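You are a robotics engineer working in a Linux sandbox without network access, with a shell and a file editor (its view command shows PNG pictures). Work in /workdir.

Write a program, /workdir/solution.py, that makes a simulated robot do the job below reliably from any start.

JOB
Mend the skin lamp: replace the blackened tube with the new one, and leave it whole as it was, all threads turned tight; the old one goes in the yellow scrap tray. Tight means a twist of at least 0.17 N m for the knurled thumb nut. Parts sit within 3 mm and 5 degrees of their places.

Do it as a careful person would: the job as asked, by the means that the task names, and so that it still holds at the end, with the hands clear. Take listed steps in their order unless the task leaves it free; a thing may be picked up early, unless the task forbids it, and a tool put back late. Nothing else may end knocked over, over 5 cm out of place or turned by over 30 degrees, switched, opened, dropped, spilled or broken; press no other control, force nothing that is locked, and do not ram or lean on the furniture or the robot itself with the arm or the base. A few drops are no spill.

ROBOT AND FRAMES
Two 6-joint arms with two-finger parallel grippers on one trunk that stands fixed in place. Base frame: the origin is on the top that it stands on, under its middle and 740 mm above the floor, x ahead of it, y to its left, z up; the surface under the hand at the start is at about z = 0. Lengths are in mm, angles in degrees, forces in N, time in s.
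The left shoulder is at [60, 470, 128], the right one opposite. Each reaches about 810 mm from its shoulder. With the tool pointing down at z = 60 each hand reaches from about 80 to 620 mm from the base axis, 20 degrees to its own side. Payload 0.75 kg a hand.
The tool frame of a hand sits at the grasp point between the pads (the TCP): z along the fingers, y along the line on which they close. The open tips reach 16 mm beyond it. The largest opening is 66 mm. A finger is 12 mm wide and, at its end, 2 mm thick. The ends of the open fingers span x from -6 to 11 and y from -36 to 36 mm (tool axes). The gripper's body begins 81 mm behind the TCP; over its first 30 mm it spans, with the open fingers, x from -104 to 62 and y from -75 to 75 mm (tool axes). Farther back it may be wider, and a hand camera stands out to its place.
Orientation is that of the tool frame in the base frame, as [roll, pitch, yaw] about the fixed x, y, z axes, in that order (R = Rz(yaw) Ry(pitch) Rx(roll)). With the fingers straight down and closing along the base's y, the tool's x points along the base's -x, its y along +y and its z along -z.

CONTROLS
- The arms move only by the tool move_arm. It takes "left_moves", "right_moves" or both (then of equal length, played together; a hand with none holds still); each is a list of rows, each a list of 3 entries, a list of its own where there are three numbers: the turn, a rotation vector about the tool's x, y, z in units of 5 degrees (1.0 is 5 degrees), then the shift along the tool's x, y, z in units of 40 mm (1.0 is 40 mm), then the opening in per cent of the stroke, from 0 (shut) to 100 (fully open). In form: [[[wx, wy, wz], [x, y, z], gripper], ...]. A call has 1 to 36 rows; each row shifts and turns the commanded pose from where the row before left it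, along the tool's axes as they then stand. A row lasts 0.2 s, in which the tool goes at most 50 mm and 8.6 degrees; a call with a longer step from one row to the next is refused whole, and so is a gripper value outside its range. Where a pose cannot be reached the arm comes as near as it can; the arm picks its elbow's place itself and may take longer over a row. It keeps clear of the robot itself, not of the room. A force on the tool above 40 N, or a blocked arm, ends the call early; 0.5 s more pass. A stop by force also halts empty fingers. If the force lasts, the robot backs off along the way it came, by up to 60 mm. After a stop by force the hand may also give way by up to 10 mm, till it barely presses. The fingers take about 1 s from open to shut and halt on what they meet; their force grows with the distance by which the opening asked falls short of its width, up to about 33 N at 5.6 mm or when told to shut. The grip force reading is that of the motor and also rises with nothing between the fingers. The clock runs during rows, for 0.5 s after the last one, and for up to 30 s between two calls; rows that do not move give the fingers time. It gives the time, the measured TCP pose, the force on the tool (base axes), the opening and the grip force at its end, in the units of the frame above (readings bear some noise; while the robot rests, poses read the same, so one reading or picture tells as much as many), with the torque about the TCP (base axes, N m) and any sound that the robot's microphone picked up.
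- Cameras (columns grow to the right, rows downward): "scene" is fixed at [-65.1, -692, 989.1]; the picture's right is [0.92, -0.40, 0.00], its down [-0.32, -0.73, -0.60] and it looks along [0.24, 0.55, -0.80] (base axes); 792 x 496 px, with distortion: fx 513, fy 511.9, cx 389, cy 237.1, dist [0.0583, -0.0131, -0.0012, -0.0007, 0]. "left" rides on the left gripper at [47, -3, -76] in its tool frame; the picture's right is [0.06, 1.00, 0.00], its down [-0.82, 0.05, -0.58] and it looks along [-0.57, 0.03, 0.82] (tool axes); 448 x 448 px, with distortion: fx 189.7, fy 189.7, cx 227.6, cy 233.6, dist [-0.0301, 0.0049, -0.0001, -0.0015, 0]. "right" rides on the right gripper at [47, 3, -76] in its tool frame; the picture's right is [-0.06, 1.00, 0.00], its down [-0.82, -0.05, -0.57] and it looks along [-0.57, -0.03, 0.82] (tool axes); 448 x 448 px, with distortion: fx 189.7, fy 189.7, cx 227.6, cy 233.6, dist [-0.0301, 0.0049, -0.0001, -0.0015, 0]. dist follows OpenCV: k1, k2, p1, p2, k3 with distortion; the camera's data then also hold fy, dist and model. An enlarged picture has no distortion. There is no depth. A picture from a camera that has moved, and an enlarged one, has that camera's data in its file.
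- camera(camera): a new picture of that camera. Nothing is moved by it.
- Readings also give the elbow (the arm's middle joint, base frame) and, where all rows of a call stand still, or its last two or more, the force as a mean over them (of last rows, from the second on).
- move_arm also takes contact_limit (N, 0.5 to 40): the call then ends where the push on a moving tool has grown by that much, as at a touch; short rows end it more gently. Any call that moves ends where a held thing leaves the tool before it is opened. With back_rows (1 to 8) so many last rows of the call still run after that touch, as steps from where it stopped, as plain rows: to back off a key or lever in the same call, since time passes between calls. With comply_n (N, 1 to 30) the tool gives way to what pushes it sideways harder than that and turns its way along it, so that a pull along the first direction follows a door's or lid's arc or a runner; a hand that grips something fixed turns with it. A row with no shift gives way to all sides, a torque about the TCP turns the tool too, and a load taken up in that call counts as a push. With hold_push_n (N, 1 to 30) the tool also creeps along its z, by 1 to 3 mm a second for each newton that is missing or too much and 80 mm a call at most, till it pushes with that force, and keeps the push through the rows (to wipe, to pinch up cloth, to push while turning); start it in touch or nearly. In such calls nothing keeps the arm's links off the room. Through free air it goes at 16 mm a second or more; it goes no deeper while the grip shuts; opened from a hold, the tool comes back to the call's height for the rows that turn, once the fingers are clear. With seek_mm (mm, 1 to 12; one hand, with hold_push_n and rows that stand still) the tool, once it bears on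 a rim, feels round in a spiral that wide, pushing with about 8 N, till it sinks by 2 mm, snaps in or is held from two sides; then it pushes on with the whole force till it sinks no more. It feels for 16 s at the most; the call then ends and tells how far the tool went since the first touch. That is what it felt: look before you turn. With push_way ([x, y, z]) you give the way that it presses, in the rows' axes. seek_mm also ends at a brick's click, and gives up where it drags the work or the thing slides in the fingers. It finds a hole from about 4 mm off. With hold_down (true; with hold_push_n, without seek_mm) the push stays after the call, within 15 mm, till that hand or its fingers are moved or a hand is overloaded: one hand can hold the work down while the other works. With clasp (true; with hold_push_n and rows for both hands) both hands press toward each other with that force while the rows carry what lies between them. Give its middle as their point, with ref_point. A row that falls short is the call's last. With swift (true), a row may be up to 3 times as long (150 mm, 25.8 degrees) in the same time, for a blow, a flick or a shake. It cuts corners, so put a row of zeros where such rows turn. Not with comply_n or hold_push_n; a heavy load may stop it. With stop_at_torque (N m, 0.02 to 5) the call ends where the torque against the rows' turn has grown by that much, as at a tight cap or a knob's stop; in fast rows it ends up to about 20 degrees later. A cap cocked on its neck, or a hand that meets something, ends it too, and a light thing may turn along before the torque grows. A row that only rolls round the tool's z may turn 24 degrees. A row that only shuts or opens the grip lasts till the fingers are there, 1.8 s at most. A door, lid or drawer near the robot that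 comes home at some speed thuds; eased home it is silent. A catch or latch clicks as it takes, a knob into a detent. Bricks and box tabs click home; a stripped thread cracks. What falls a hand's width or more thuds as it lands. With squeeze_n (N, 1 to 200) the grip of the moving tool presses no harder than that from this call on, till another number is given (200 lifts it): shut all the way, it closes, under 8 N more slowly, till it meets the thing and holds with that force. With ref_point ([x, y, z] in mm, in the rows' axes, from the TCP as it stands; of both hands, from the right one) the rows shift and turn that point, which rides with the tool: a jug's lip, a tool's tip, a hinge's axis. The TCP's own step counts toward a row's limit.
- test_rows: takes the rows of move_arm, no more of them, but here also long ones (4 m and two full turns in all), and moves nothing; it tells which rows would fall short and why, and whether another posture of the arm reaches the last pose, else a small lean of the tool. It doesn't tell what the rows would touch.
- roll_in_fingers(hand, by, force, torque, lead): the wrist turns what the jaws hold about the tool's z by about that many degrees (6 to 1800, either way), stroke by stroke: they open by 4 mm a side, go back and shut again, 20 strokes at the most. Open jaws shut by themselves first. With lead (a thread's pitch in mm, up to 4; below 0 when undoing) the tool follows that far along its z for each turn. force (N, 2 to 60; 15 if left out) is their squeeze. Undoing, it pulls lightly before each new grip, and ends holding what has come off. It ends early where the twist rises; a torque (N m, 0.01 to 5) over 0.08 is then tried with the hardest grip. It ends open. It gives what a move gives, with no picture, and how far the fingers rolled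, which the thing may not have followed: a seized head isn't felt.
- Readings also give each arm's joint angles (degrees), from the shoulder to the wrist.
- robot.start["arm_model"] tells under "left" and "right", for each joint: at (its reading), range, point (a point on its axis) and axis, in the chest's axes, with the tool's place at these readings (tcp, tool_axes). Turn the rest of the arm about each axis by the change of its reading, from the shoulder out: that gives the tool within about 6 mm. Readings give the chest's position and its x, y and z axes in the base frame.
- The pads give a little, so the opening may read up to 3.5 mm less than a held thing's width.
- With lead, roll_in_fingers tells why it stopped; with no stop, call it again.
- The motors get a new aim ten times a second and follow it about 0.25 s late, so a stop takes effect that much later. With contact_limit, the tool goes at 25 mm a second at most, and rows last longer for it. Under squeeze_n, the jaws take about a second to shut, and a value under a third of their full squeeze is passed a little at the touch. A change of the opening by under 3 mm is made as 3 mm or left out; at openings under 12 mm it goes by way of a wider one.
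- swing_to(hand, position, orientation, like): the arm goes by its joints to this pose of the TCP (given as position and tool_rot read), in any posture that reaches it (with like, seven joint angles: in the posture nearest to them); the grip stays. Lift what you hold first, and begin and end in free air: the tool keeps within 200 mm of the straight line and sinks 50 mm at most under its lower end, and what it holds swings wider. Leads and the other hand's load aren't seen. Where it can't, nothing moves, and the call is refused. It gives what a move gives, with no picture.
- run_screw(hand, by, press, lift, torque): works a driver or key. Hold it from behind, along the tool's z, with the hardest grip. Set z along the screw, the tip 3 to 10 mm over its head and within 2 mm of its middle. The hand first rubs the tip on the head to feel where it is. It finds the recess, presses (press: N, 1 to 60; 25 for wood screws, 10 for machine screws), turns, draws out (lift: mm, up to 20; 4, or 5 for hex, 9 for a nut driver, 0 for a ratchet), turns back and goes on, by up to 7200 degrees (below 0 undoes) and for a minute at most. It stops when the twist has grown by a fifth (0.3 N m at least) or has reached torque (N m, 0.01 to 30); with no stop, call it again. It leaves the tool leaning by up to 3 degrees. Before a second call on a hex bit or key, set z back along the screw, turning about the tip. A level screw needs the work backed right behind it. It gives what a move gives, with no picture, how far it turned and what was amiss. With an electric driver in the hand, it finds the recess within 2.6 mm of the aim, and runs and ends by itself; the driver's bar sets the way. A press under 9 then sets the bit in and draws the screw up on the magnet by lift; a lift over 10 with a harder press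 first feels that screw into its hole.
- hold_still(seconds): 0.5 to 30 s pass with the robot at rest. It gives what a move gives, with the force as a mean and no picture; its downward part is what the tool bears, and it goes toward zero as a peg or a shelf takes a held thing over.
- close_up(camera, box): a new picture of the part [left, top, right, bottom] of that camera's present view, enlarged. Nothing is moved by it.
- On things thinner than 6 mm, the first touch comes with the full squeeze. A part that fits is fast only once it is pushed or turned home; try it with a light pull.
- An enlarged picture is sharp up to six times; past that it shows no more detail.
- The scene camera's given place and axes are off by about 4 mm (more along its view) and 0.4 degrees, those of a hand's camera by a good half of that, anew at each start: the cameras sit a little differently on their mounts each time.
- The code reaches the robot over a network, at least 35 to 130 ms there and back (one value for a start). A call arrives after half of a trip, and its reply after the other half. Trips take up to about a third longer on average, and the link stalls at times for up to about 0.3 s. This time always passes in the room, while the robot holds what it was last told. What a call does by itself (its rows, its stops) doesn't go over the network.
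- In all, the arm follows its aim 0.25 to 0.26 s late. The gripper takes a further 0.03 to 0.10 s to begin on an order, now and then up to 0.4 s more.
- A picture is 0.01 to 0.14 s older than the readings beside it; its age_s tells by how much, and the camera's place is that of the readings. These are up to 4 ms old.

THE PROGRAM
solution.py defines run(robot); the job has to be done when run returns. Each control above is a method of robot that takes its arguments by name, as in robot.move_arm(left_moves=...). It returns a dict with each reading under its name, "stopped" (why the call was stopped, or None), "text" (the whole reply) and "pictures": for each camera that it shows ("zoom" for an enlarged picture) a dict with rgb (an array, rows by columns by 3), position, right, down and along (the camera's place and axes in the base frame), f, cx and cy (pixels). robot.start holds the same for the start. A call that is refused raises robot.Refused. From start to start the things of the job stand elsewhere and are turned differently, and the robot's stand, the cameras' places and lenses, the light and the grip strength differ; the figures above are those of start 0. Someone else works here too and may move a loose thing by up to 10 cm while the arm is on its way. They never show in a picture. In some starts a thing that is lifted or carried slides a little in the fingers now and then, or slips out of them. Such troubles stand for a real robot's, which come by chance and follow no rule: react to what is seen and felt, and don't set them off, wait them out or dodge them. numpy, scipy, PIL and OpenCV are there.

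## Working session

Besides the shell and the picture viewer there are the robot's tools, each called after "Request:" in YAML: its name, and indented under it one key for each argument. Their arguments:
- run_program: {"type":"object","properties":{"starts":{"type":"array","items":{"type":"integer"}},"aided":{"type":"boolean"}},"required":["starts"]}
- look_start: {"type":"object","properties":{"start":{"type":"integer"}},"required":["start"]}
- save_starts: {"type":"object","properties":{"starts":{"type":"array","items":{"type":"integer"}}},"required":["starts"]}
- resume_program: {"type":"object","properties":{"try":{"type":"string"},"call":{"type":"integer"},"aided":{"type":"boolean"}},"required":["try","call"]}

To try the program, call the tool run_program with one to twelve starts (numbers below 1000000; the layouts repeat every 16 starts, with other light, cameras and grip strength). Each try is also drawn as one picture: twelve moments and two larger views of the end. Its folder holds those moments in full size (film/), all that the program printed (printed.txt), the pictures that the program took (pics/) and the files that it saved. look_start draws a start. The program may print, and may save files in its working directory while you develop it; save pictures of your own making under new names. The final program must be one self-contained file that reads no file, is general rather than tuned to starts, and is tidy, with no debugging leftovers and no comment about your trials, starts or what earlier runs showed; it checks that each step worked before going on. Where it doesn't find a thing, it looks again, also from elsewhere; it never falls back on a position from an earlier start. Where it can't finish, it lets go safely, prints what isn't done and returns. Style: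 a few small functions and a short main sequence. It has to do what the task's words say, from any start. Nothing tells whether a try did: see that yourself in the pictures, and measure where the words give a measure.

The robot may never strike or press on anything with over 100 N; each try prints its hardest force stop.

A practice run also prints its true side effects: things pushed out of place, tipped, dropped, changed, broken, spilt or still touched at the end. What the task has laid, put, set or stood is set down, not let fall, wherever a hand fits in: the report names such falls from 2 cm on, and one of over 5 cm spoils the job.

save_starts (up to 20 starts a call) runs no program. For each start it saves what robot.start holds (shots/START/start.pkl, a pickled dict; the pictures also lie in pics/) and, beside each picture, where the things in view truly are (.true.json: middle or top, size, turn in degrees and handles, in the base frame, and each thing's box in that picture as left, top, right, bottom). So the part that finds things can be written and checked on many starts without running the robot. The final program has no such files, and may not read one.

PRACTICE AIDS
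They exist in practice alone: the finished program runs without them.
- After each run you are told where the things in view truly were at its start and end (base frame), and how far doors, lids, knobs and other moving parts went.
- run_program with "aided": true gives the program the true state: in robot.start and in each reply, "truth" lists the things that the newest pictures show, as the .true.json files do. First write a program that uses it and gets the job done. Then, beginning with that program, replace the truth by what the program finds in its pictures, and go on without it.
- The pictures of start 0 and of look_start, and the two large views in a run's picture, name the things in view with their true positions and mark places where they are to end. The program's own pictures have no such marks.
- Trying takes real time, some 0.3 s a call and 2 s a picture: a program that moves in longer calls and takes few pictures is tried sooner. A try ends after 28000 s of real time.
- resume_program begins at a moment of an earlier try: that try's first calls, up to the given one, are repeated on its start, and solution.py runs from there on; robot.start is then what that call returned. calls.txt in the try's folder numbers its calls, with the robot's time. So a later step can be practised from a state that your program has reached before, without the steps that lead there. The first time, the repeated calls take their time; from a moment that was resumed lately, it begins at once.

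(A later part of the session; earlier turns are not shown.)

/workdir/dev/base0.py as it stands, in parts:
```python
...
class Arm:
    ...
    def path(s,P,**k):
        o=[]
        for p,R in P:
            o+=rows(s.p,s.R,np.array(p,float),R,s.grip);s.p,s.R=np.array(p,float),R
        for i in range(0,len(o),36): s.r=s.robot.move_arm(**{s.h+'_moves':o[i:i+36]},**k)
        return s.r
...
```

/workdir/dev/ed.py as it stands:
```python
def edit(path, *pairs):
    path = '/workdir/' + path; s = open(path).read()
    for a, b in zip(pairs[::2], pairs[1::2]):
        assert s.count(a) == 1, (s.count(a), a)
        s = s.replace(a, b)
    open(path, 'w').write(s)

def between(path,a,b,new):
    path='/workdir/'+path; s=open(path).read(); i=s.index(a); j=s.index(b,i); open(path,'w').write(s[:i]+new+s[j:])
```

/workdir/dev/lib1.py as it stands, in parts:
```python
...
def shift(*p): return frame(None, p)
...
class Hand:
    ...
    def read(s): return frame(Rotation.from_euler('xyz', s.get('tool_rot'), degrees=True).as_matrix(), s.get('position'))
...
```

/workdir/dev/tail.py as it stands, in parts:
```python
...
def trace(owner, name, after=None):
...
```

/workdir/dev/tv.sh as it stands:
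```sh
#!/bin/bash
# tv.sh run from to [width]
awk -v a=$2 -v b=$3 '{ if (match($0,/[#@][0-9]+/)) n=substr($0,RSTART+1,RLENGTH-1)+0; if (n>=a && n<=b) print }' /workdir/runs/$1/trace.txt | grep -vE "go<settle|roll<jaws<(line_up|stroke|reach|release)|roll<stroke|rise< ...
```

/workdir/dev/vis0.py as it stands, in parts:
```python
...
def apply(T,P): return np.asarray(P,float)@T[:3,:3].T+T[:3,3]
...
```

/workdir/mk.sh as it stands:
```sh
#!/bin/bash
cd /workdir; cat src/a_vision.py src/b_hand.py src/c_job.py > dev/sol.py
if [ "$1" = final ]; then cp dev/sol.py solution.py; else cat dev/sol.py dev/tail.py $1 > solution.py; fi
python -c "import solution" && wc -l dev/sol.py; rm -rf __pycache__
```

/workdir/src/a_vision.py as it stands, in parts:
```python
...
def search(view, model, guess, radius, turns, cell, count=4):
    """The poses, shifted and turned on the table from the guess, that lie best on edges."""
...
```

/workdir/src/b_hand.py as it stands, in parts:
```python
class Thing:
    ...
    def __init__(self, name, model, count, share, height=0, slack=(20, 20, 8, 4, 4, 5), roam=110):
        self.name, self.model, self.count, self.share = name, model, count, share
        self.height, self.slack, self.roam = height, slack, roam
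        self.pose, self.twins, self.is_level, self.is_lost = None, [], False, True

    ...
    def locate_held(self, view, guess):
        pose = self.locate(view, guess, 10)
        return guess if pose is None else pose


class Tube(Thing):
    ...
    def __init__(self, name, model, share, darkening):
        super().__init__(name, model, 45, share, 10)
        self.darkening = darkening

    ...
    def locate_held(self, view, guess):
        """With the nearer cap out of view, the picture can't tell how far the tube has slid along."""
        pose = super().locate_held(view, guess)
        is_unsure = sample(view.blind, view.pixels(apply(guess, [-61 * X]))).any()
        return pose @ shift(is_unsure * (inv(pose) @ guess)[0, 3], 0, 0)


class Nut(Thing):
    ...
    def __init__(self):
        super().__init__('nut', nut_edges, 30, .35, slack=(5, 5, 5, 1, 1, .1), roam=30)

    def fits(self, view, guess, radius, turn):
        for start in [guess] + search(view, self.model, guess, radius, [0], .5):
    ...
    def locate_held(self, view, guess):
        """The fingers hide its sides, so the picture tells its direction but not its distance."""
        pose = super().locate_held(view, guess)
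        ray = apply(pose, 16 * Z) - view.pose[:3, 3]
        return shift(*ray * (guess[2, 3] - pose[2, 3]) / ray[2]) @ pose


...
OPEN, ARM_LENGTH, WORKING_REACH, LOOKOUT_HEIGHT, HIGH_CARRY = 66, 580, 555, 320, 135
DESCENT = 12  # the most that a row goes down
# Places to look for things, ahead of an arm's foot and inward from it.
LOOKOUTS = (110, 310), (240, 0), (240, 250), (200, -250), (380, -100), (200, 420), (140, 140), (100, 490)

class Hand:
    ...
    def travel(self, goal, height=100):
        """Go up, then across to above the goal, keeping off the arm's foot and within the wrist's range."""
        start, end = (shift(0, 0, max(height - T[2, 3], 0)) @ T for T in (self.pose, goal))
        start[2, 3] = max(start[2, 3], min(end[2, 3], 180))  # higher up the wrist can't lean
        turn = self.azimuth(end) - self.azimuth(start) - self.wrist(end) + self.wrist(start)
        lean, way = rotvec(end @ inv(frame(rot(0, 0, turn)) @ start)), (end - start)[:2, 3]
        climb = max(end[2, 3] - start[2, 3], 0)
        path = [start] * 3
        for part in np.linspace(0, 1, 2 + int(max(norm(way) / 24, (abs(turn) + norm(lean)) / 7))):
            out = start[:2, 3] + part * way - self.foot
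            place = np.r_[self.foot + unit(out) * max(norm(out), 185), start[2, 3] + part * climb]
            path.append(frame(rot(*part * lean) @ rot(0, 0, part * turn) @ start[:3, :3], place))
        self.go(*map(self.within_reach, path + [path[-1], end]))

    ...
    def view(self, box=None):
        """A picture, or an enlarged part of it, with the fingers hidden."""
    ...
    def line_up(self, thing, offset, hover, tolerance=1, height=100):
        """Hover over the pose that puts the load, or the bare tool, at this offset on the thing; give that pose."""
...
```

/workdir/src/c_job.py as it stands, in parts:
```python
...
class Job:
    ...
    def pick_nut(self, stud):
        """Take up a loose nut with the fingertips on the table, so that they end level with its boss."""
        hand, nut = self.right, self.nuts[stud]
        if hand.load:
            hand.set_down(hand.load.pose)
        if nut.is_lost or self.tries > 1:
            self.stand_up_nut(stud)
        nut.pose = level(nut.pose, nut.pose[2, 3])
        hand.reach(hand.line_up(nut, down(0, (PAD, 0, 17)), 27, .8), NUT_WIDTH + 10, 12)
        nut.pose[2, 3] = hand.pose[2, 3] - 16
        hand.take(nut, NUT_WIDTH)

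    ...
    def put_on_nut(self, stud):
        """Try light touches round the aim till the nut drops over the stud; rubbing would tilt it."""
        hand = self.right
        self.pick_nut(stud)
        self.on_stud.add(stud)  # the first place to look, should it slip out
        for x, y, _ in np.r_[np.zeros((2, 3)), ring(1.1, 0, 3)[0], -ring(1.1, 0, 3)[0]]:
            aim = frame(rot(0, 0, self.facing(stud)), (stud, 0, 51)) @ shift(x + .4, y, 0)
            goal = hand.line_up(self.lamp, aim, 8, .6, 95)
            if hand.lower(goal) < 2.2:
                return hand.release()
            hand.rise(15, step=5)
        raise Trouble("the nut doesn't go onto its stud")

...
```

View /workdir/runs/035_start34/film.png

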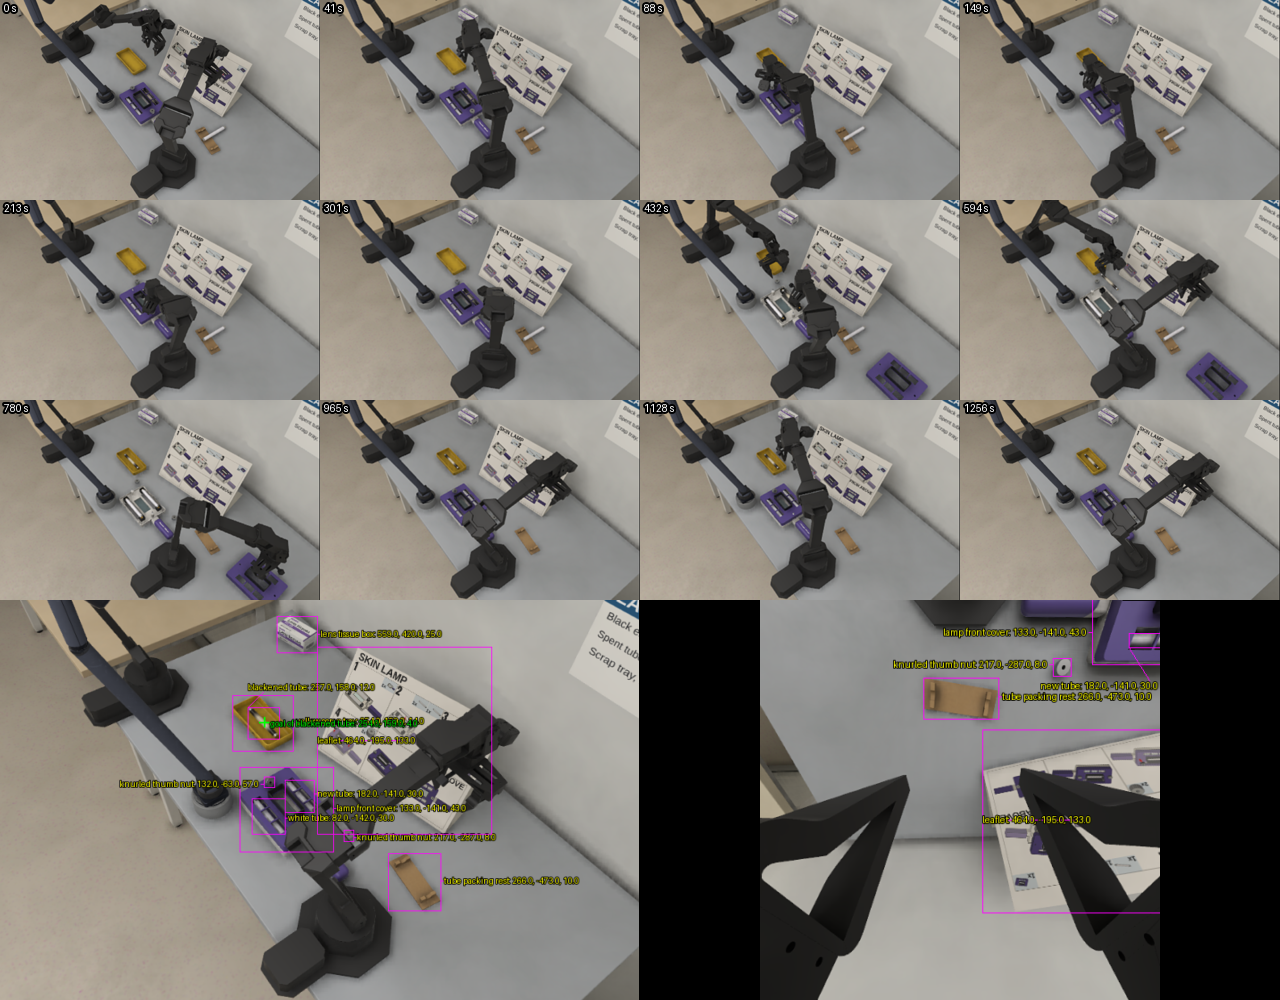

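```bash
cd /workdir && cat > dev/peck.py <<'EOF'
import re,glob,ast,sys
for f in sorted(glob.glob('runs/*/trace.txt')):
    n=int(f.split('/')[1][:3])
    if n<int(sys.argv[1]): continue
    L=open(f).read().split('\n'); act=False; out=[]
    for i,l in enumerate(L):
        if l.startswith('== put_on_nut'): act=True; pick=None; seen=None; pecks=[]; F=None
        elif act and 'go<lower<reach' in l: F=re.search(r'F (\[.*?\])',l).group(1)
        elif act and l.startswith('  short') and 'reach' in L[i-1]: pick=(float(l.split()[1]), ast.literal_eval(F)[2])
        elif act and re.match(r'  @\d+ nut 10',l):
            m=re.match(r'  @\d+ nut 10 (None|\[.*?\]) (\[.*?\]) (\[.*\])$',l)
            if m and m.group(1)!='None':
                p=ast.literal_eval(m.group(1)); t=ast.literal_eval(m.group(3))
                tz=max([x[0][2] for x in t if abs(x[0][1]-p[1])<15],default=None)
                seen=(p[2], tz and tz-8)
        elif act and l.startswith('  lined lamp'): gz=float(re.search(r'\[(.*?)\]',l).group(1).split()[2])
        elif act and l.startswith('  short') and 'put_on_nut' in L[i-1]:
            s=float(l.split()[1]); pecks.append((s, seen and round(seen[0]-59-gz,1), seen and seen[1] and round(seen[1]-59-gz,1)))
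        elif act and (l.startswith('== straddle') or l.startswith('!!')):
            act=False
            if pecks: print(f.split('/')[1][:3]+'_'+f.split('start')[1][:-10], 'pick',pick, pecks, l[:40] if l[0]=='!' else '')
EOF
python dev/peck.py 22
```

```text
024_41 pick (-0.5, 0.7) [(5.0, 3.2, 2.7)] 
024_41 pick (4.3, 1.5) [(5.6, 3.3, 2.5)] 
024_41 pick (-0.9, 0.6) [(4.9, 2.9, 3.1)] 
024_42 pick (0.1, 3.1) [(0.6, 2.5, 3.0)] 
024_42 pick (0.7, -1.8) [(-0.6, 2.9, 3.5)] 
024_43 pick (-1.6, -1.2) [(-0.4, 2.9, 3.1)] 
024_44 pick (-0.7, -0.8) [(4.5, 2.7, 3.4)] 
024_44 pick (0.2, 4.5) [(-0.9, 3.0, 4.1)] 
024_45 pick (-0.7, 1.9) [(-0.4, 3.5, 3.4)] 
024_45 pick (0.2, 0.3) [(-0.4, 3.0, 3.9)] 
024_46 pick (-1.3, 0.9) [(4.6, 3.0, 3.5)] 
024_46 pick (0.2, -1.2) [(1.4, 2.8, 4.0)] 
024_47 pick (0.1, 0.0) [(5.1, 3.0, 2.9)] 
024_47 pick (-0.0, -0.2) [(0.8, 2.9, 3.9)] 
025_36 pick (-0.4, 1.0) [(-1.4, -0.1, 0.9)] 
025_36 pick (0.7, -0.3) [(-0.7, -0.1, 0.8)] 
025_38 pick (0.4, -0.8) [(3.0, 0.1, 1.2), (1.0, -0.1, -1.3)] 
025_38 pick (0.3, -3.2) [(-0.5, -0.0, 0.6)] 
025_39 pick (-0.9, -0.1) [(-0.2, 0.2, 0.2)] 
025_39 pick (-1.4, 2.4) [(-0.5, -0.2, 0.8)] 
025_40 pick (0.3, -0.4) [(-1.1, 0.3, 0.3)] 
025_40 pick (1.0, 1.6) [(-0.5, 0.1, 0.6)] 
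025_41 pick (0.2, 1.8) [(-0.6, 0.2, -0.2)] 
025_41 pick (0.8, 0.7) [(-0.7, 0.2, 0.6)] 
025_43 pick (-0.6, -1.1) [(2.5, 0.2, 2.4)] 
026_43 pick (-1.0, 0.5) [(3.7, -0.3, 0.6), (-0.0, 0.4, 0.2)] 
026_43 pick (-1.7, -0.2) [(-0.7, 0.2, 1.2)] 
026_48 pick (-1.2, 3.4) [(-1.0, 0.5, 1.2)] 
026_48 pick (-0.8, 0.3) [(-0.6, 0.0, 0.5)] 
026_49 pick (0.2, 2.2) [(-0.0, -0.8, -0.4)] 
026_49 pick (0.5, -2.7) [(-0.3, -0.7, 0.8)] 
026_50 pick (-1.2, -1.3) [(-0.8, 0.2, 0.9)] 
026_50 pick (-1.0, 3.9) [(-1.0, 0.2, 0.9)] 
026_51 pick (0.3, 4.0) [(4.7, -0.4, 0.3), (3.7, 0.2, 0.1), (-2.2, 2.2, 0.5)] 
026_51 pick (0.2, 0.1) [(-0.5, -0.5, 0.6)] 
026_52 pick (-0.7, 4.1) [(-0.9, 0.1, 0.7)] 
026_52 pick (-0.1, -1.1) [(3.7, 0.1, 1.2), (3.3, -1.6, 1.4), (3.5, -3.3, 1.6), (2.7, -2.9, 0.9), (2.1, -5.2, 1.3)] 
027_41 pick (-0.0, 0.6) [(-0.5, -0.9, 0.7)] 
027_41 pick (0.9, 1.3) [(-0.3, -0.2, -0.0)] 
027_51 pick (0.3, -0.1) [(-0.6, -0.3, -0.0)] 
027_51 pick (0.5, -1.6) [(-0.6, -0.3, 0.6)] 
027_54 pick (-0.8, -0.4) [(-1.2, 0.3, 0.8)] 
027_54 pick (-0.4, -0.6) [(-0.4, -0.4, 0.8)] 
028_100 pick (-1.3, -0.9) [(3.4, -0.0, None), (3.1, 0.3, None), (4.0, 0.2, None), (3.4, 0.5, None), (3.8, 0.8, None)] !! TROUBLE ("the nut doesn't go onto its
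028_100 pick (-1.6, 1.3) [(3.7, 0.3, None), (3.8, -0.2, None), (4.1, 0.0, None), (3.9, 1.0, None), (3.6, 0.9, None)] !! TROUBLE ("the nut doesn't go onto its
028_100 pick (2.6, 1.4) [(4.0, -0.1, None), (-0.2, -0.5, None)] 
028_100 pick (0.7, 0.0) [(-0.8, 0.0, None)] 
028_101 pick (-0.8, 3.3) [(1.2, 0.6, None)] 
028_101 pick (-0.5, -1.5) [(-0.6, -0.6, None)] 
028_103 pick (-0.6, 1.3) [(-0.6, -0.4, None)] 
028_103 pick (-0.1, 0.7) [(-0.5, -0.8, None)] 
028_104 pick (-1.8, -1.0) [(-1.9, 1.7, None)] 
028_104 pick (-1.2, -1.2) [(1.9, 0.5, None)] 
028_105 pick (3.1, -1.0) [(4.7, -0.7, None), (4.6, -1.2, None), (4.6, -0.8, None), (-0.6, -0.0, None)] 
028_105 pick (1.0, 0.2) [(-0.1, -0.2, None)] 
028_106 pick (-1.3, 3.9) [(-0.6, 0.0, None)] 
028_106 pick (0.0, -3.1) [(-0.0, -1.0, None)] 
028_107 pick (-1.2, 4.1) [(-0.5, -0.7, None)] 
028_107 pick (0.6, -3.1) [(-0.6, -0.2, None)] 
028_108 pick (-0.8, -0.7) [(3.4, -0.0, None), (-0.9, -0.2, None)] 
028_108 pick (2.8, 0.7) [(-0.6, -0.4, None)] 
028_109 pick (-1.1, -0.7) [(-0.8, 0.7, None)] 
028_109 pick (-0.0, 1.4) [(-0.7, 0.1, None)] 
028_110 pick (-1.4, -1.1) [(-0.7, 0.5, None)] 
028_110 pick (-1.6, -0.7) [(-0.8, -0.2, None)] 
028_111 pick (0.7, -0.6) [(3.9, 0.3, None), (4.0, 0.8, None), (3.8, 1.0, None), (0.4, 0.4, None)] 
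028_111 pick (-0.2, 0.6) [(-0.5, -0.3, None)] 
030_100 pick (-1.3, -1.3) [(3.8, 0.2, 1.2), (-1.3, 0.6, 0.8)] 
030_100 pick (-0.7, -0.3) [(-1.1, 0.1, 1.0)] 
030_33 pick (0.2, 3.0) [(4.2, 0.3, 0.9), (3.7, 0.2, 1.0), (6.3, -0.5, -1.2), (6.3, -1.2, -1.8), (1.5, -1.2, -1.3)] 
030_33 pick (1.1, -0.6) [(7.8, -2.9, -3.1), (6.9, -3.3, -2.9), (6.7, -4.5, -2.9), (2.0, -5.8, -2.3)] 
030_37 pick (1.5, 0.9) [(-0.6, -0.4, 0.0)] 
030_37 pick (2.2, -0.2) [(2.5, -4.5, -2.9), (7.4, -2.7, -2.6), (2.8, -7.7, -3.0), (7.7, -3.2, -3.0), (7.6, -4.2, -2.6), (2.6, -4.3, -2.4), (2.2, -3.1, -2.7)] 
033_100 pick (-0.0, 2.3) [(3.5, 0.7, 1.7), (3.2, 0.9, 1.6), (-1.6, 1.4, 1.0)] 
033_100 pick (0.1, -0.7) [(-1.4, 0.7, 1.3)] 
034_33 pick (-0.1, 1.8) [(-0.8, 0.1, 0.4)] 
034_33 pick (1.1, -0.4) [(7.1, -3.0, -2.4), (5.8, -3.2, -1.8), (6.2, -4.2, -2.2), (1.9, -4.0, -2.1)] 
034_55 pick (-0.2, 2.0) [(4.7, -0.7, 0.5), (-0.2, -0.8, -0.1)] 
034_55 pick (0.1, 0.2) [(0.1, -1.4, -0.6)] 
035_34 pick (-1.4, 1.6) [(2.8, -2.8, -2.6), (-6.6, -5.4, -5.8)] 
035_35 pick (1.6, -0.5) [(-0.6, -0.4, 0.3)] 
035_35 pick (2.2, 2.7) [(-0.6, -0.1, 0.1)] 
035_36 pick (-0.2, 1.4) [(-0.9, 0.1, 0.4)] 
035_36 pick (0.4, 1.3) [(6.3, -6.0, -5.8), (5.5, -7.7, -7.4), (6.9, -7.4, -7.2), (5.7, -6.4, -6.1), (5.5, -5.9, -5.6), (5.6, -6.6, -6.3), (8.1, -8.2, -7.9), (8.0, -7.9, -7.6)] !! TROUBLE ("the nut doesn't go onto its
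035_36 pick (0.2, 3.0) [(7.8, -3.5, -2.8), (7.9, -3.7, -2.8), (7.6, -4.2, -2.5), (7.6, -4.5, -2.7), (2.2, -5.3, -2.3)] 
035_38 pick (-0.3, 1.6) [(4.4, -1.5, 0.6), (3.9, 0.2, 0.8), (-0.7, -0.3, 0.9)] 
035_38 pick (-1.2, 0.5) [(-0.8, -0.0, 0.3)] 
035_40 pick (2.7, 1.5) [(-0.8, 0.6, 0.7)] 
035_40 pick (2.0, 4.3) [(-0.4, -0.5, -0.4)] 
035_42 pick (3.1, 2.6) [(-0.1, -0.3, -0.3)] 
035_42 pick (0.7, -1.7) [(-0.1, -1.0, 0.2)] 
```

```bash
cd /workdir && grep -c "joint 5" runs/03[45]*/trace.txt | grep -v ":0"; python - <<'EOF'
import sys; sys.path.insert(0,'dev')
from ed import *
edit('src/b_hand.py',
"""        super().__init__('nut', nut_edges, 30, .35, slack=(5, 5, 5, 1, 1, .1), roam=30)
""","""        super().__init__('nut', nut_edges, 30, .35, slack=(5, 5, 5, 1, 1, .1), roam=30)
        self.is_held_square = False
""",
'''        """The fingers hide its sides, so the picture tells its direction but not its distance."""
        pose = super().locate_held(view, guess)
        ray = apply(pose, 16 * Z) - view.pose[:3, 3]
        return shift(*ray * (guess[2, 3] - pose[2, 3]) / ray[2]) @ pose
''','''        """The fingers hide its sides, so a tilt looks like a slide; its distance counts only while it sits square."""
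        pose = super().locate_held(view, guess)
        slide, ray = guess[2, 3] - pose[2, 3], apply(pose, 16 * Z) - view.pose[:3, 3]
        return pose if self.is_held_square and slide > 2 else shift(*ray * slide / ray[2]) @ pose
''',
"""        start[2, 3] = max(start[2, 3], min(end[2, 3], 180))  # higher up the wrist can't lean
""","""        start[2, 3] = max(start[2, 3], min(end[2, 3], LEANING_HEIGHT))
""",
"""        climb = max(end[2, 3] - start[2, 3], 0)
""","""        lean, climb = lean * (start[2, 3] <= LEANING_HEIGHT), max(end[2, 3] - start[2, 3], 0)
""",
"""DESCENT = 12  # the most that a row goes down
""","""DESCENT = 12  # the most that a row goes down
LEANING_HEIGHT = 180  # higher up the wrist can't lean
""")
edit('src/c_job.py',
"""        hand = self.right
        self.pick_nut(stud)
        self.on_stud.add(stud)  # the first place to look, should it slip out
""","""        hand, nut = self.right, self.nuts[stud]
        self.pick_nut(stud)
        nut.is_held_square = True
        self.on_stud.add(stud)  # the first place to look, should it slip out
""",
"""            goal = hand.line_up(self.lamp, aim, 8, .6, 95)
""","""            goal = hand.line_up(self.lamp, aim, 8, .6, 95)
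            nut.is_held_square = False
""")
EOF
grep -n "def travel" -A16 src/b_hand.py
```

```text
runs/035_start34/trace.txt:2
runs/035_start38/trace.txt:1
runs/035_start40/trace.txt:1
209:    def travel(self, goal, height=100):
210-        """Go up, then across to above the goal, keeping off the arm's foot and within the wrist's range."""
211-        start, end = (shift(0, 0, max(height - T[2, 3], 0)) @ T for T in (self.pose, goal))
212-        start[2, 3] = max(start[2, 3], min(end[2, 3], LEANING_HEIGHT))
213-        turn = self.azimuth(end) - self.azimuth(start) - self.wrist(end) + self.wrist(start)
214-        lean, way = rotvec(end @ inv(frame(rot(0, 0, turn)) @ start)), (end - start)[:2, 3]
215-        lean, climb = lean * (start[2, 3] <= LEANING_HEIGHT), max(end[2, 3] - start[2, 3], 0)
216-        path = [start] * 3
217-        for part in np.linspace(0, 1, 2 + int(max(norm(way) / 24, (abs(turn) + norm(lean)) / 7))):
218-            out = start[:2, 3] + part * way - self.foot
219-            place = np.r_[self.foot + unit(out) * max(norm(out), 185), start[2, 3] + part * climb]
220-            path.append(frame(rot(*part * lean) @ rot(0, 0, part * turn) @ start[:3, :3], place))
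221-        self.go(*map(self.within_reach, path + [path[-1], end]))
222-
223-    def settle(self, goal, tolerance):
224-        """Come to rest at the goal with every joint arriving from the same side, past its friction."""
225-        for _ in range(4):
```

```bash
cd /workdir && ./mk.sh
```

```text
1132 dev/sol.py
```

Request:
run_program:
  starts: [33,34,36,37]
  aided: true

```text
start 33: the program ran to its end; ended at 1145 s after 645 calls; force stops 0; side effects: none; picture: runs/036_start33/film.png
truly, at the start (base frame, mm): lamp front cover middle [134.0, -130.0, 43.0], turned -90.0 degrees; white tube middle [84.0, -130.0, 30.0], turned -90.0 degrees; new tube middle [304.0, -340.0, 8.0], turned -91.0 degrees; knurled thumb nut middle [134.0, -43.0, 53.0], turned -90.0 degrees; knurled thumb nut middle [134.0, -217.0, 53.0], turned -90.0 degrees; blackened tube middle [184.0, -130.0, 30.0], turned -90.0 degrees; yellow scrap tray top [254.0, 160.0, 4.0], turned -90.0 degrees; lens tissue box middle [559.0, 420.0, 25.0], turned -79.0 degrees; tube packing rest middle [254.0, -470.0, 10.0], turned -90.0 degrees; leaflet middle [442.0, -153.0, 133.0], turned -86.0 degrees; yellow scrap tray middle [254.0, 160.0, 14.0], turned -90.0 degrees; skin lamp body middle [134.0, -198.0, 28.0], turned -90.0 degrees; drying beads tub middle [559.0, 800.0, 45.0], turned -102.0 degrees
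truly, at the end (base frame, mm): lamp front cover middle [124.0, -148.0, 43.0], turned -87.0 degrees; white tube middle [74.0, -151.0, 30.0], turned -87.0 degrees; new tube middle [174.0, -145.0, 30.0], turned -87.0 degrees; knurled thumb nut middle [119.0, -61.0, 53.0], turned 147.0 degrees; knurled thumb nut middle [129.0, -235.0, 53.0], turned -174.0 degrees; blackened tube middle [252.0, 163.0, 12.0], turned -88.0 degrees; yellow scrap tray top [251.0, 161.0, 4.0], turned -89.0 degrees; tube packing rest middle [254.0, -470.0, 10.0], turned -90.0 degrees; lens tissue box middle [559.0, 420.0, 25.0], turned -79.0 degrees; leaflet middle [442.0, -153.0, 133.0], turned -86.0 degrees; yellow scrap tray middle [251.0, 161.0, 14.0], turned -89.0 degrees
put_on_cover: the cover slipped out of the fingers
run_down_nut: the nut slipped out of the fingers
run_down_nut: the nut isn't on its stud
The lamp is mended.
calls 645 real 2250

start 34: the program ran to its end; ended at 1004 s after 549 calls; force stops 0; side effects: none; picture: runs/036_start34/film.png
truly, at the start (base frame, mm): lamp front cover middle [134.0, -130.0, 43.0], turned -90.0 degrees; white tube middle [84.0, -130.0, 30.0], turned -90.0 degrees; new tube middle [313.0, -467.0, 11.0], turned 177.0 degrees; knurled thumb nut middle [134.0, -43.0, 53.0], turned -90.0 degrees; knurled thumb nut middle [134.0, -217.0, 53.0], turned -90.0 degrees; blackened tube middle [184.0, -130.0, 30.0], turned -90.0 degrees; yellow scrap tray top [254.0, 160.0, 4.0], turned -90.0 degrees; yellow scrap tray middle [254.0, 160.0, 14.0], turned -90.0 degrees; leaflet middle [463.0, -195.0, 133.0], turned -78.0 degrees; skin lamp body middle [134.0, -198.0, 28.0], turned -90.0 degrees; tube packing rest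 middle [269.0, -473.0, 10.0], turned -99.0 degrees
truly, at the end (base frame, mm): lamp front cover middle [137.0, -141.0, 43.0], turned -92.0 degrees; white tube middle [87.0, -139.0, 30.0], turned -92.0 degrees; new tube middle [187.0, -142.0, 30.0], turned -92.0 degrees; knurled thumb nut middle [140.0, -53.0, 53.0], turned 27.0 degrees; knurled thumb nut middle [134.0, -227.0, 53.0], turned -177.0 degrees; blackened tube middle [252.0, 160.0, 12.0], turned -90.0 degrees; yellow scrap tray top [254.0, 159.0, 4.0], turned -90.0 degrees; tube packing rest middle [269.0, -473.0, 10.0], turned -99.0 degrees; leaflet middle [463.0, -195.0, 133.0], turned -78.0 degrees; lens tissue box middle [559.0, 420.0, 25.0], turned -79.0 degrees; yellow scrap tray middle [254.0, 159.0, 14.0], turned -90.0 degrees
take_off_cover: the cover slipped out of the fingers
The lamp is mended.
calls 549 real 2038

start 36: the program ran to its end; ended at 943 s after 517 calls; force stops 0; side effects: none; picture: runs/036_start36/film.png
truly, at the start (base frame, mm): lamp front cover middle [134.0, -130.0, 43.0], turned -90.0 degrees; white tube middle [84.0, -130.0, 30.0], turned -90.0 degrees; new tube middle [296.0, -231.0, 8.0], turned -109.0 degrees; knurled thumb nut middle [134.0, -43.0, 53.0], turned -90.0 degrees; knurled thumb nut middle [134.0, -217.0, 53.0], turned -90.0 degrees; blackened tube middle [184.0, -130.0, 30.0], turned -90.0 degrees; yellow scrap tray top [254.0, 160.0, 4.0], turned -90.0 degrees; leaflet middle [474.0, -89.0, 133.0], turned -95.0 degrees; tube packing rest middle [254.0, -470.0, 10.0], turned -90.0 degrees; yellow scrap tray middle [254.0, 160.0, 14.0], turned -90.0 degrees; skin lamp body middle [134.0, -197.0, 28.0], turned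 -90.0 degrees
truly, at the end (base frame, mm): lamp front cover middle [130.0, -145.0, 43.0], turned -89.0 degrees; white tube middle [79.0, -146.0, 30.0], turned -89.0 degrees; new tube middle [179.0, -144.0, 30.0], turned -89.0 degrees; knurled thumb nut middle [127.0, -58.0, 53.0], turned 27.0 degrees; knurled thumb nut middle [131.0, -232.0, 53.0], turned -170.0 degrees; blackened tube middle [255.0, 161.0, 12.0], turned -91.0 degrees; yellow scrap tray top [256.0, 160.0, 4.0], turned -91.0 degrees; tube packing rest middle [254.0, -470.0, 10.0], turned -90.0 degrees; lens tissue box middle [559.0, 420.0, 25.0], turned -79.0 degrees; yellow scrap tray middle [256.0, 160.0, 14.0], turned -91.0 degrees; skin lamp body middle [131.0, -213.0, 28.0], turned -89.0 degrees
The lamp is mended.
calls 517 real 1932

start 37: the program ran to its end; ended at 1666 s after 813 calls; force stops 0; side effects: none; picture: runs/036_start37/film.png
truly, at the start (base frame, mm): lamp front cover middle [134.0, -130.0, 43.0], turned -90.0 degrees; white tube middle [84.0, -130.0, 30.0], turned -90.0 degrees; new tube middle [265.0, -341.0, 8.0], turned 86.0 degrees; knurled thumb nut middle [134.0, -43.0, 53.0], turned -90.0 degrees; knurled thumb nut middle [134.0, -217.0, 53.0], turned -90.0 degrees; blackened tube middle [184.0, -130.0, 30.0], turned -90.0 degrees; yellow scrap tray top [254.0, 160.0, 4.0], turned -90.0 degrees; lens tissue box middle [559.0, 420.0, 25.0], turned -79.0 degrees; leaflet middle [452.0, -223.0, 133.0], turned -102.0 degrees; tube packing rest middle [219.0, -477.0, 10.0], turned -98.0 degrees; skin lamp body middle [134.0, -198.0, 28.0], turned -90.0 degrees; yellow scrap tray middle [254.0, 160.0, 14.0], turned -90.0 degrees;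 drying beads tub middle [559.0, 800.0, 45.0], turned -102.0 degrees
truly, at the end (base frame, mm): lamp front cover middle [134.0, -135.0, 43.0], turned -89.0 degrees; white tube middle [84.0, -136.0, 30.0], turned -89.0 degrees; new tube middle [265.0, -341.0, 8.0], turned 86.0 degrees; knurled thumb nut middle [196.0, 17.0, 8.0], turned -162.0 degrees; knurled thumb nut middle [172.0, -274.0, 12.0], turned -162.0 degrees; blackened tube middle [184.0, -135.0, 30.0], turned -89.0 degrees; yellow scrap tray top [254.0, 160.0, 4.0], turned -90.0 degrees; tube packing rest middle [219.0, -477.0, 10.0], turned -98.0 degrees; leaflet middle [452.0, -223.0, 133.0], turned -102.0 degrees; lens tissue box middle [559.0, 420.0, 25.0], turned -79.0 degrees; yellow scrap tray middle [254.0, 160.0, 14.0], turned -90.0 degrees
take_off_nut: the nut slipped out of the fingers
take_off_nut: the nut isn't on its stud
take_off_nut: the lying nut isn't where it was
take_off_nut: the lying nut isn't where it was
take_off_nut: the lying nut isn't where it was
take_off_nut: the lying nut isn't where it was
take_off_nut: the nut isn't where it was
take_off_nut: the lying nut isn't where it was
take_off_nut: the lying nut isn't where it was
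take_off_nut: the lying nut isn't where it was
Not done: take_off_nut, take_off_cover, pull_out_tube, scrap_tube, clear_hands, put_in_tube, sight_lamp, put_on_cover, run_down_nut, tighten_nut, run_down_nut, tighten_nut
calls 813 real 2631
```

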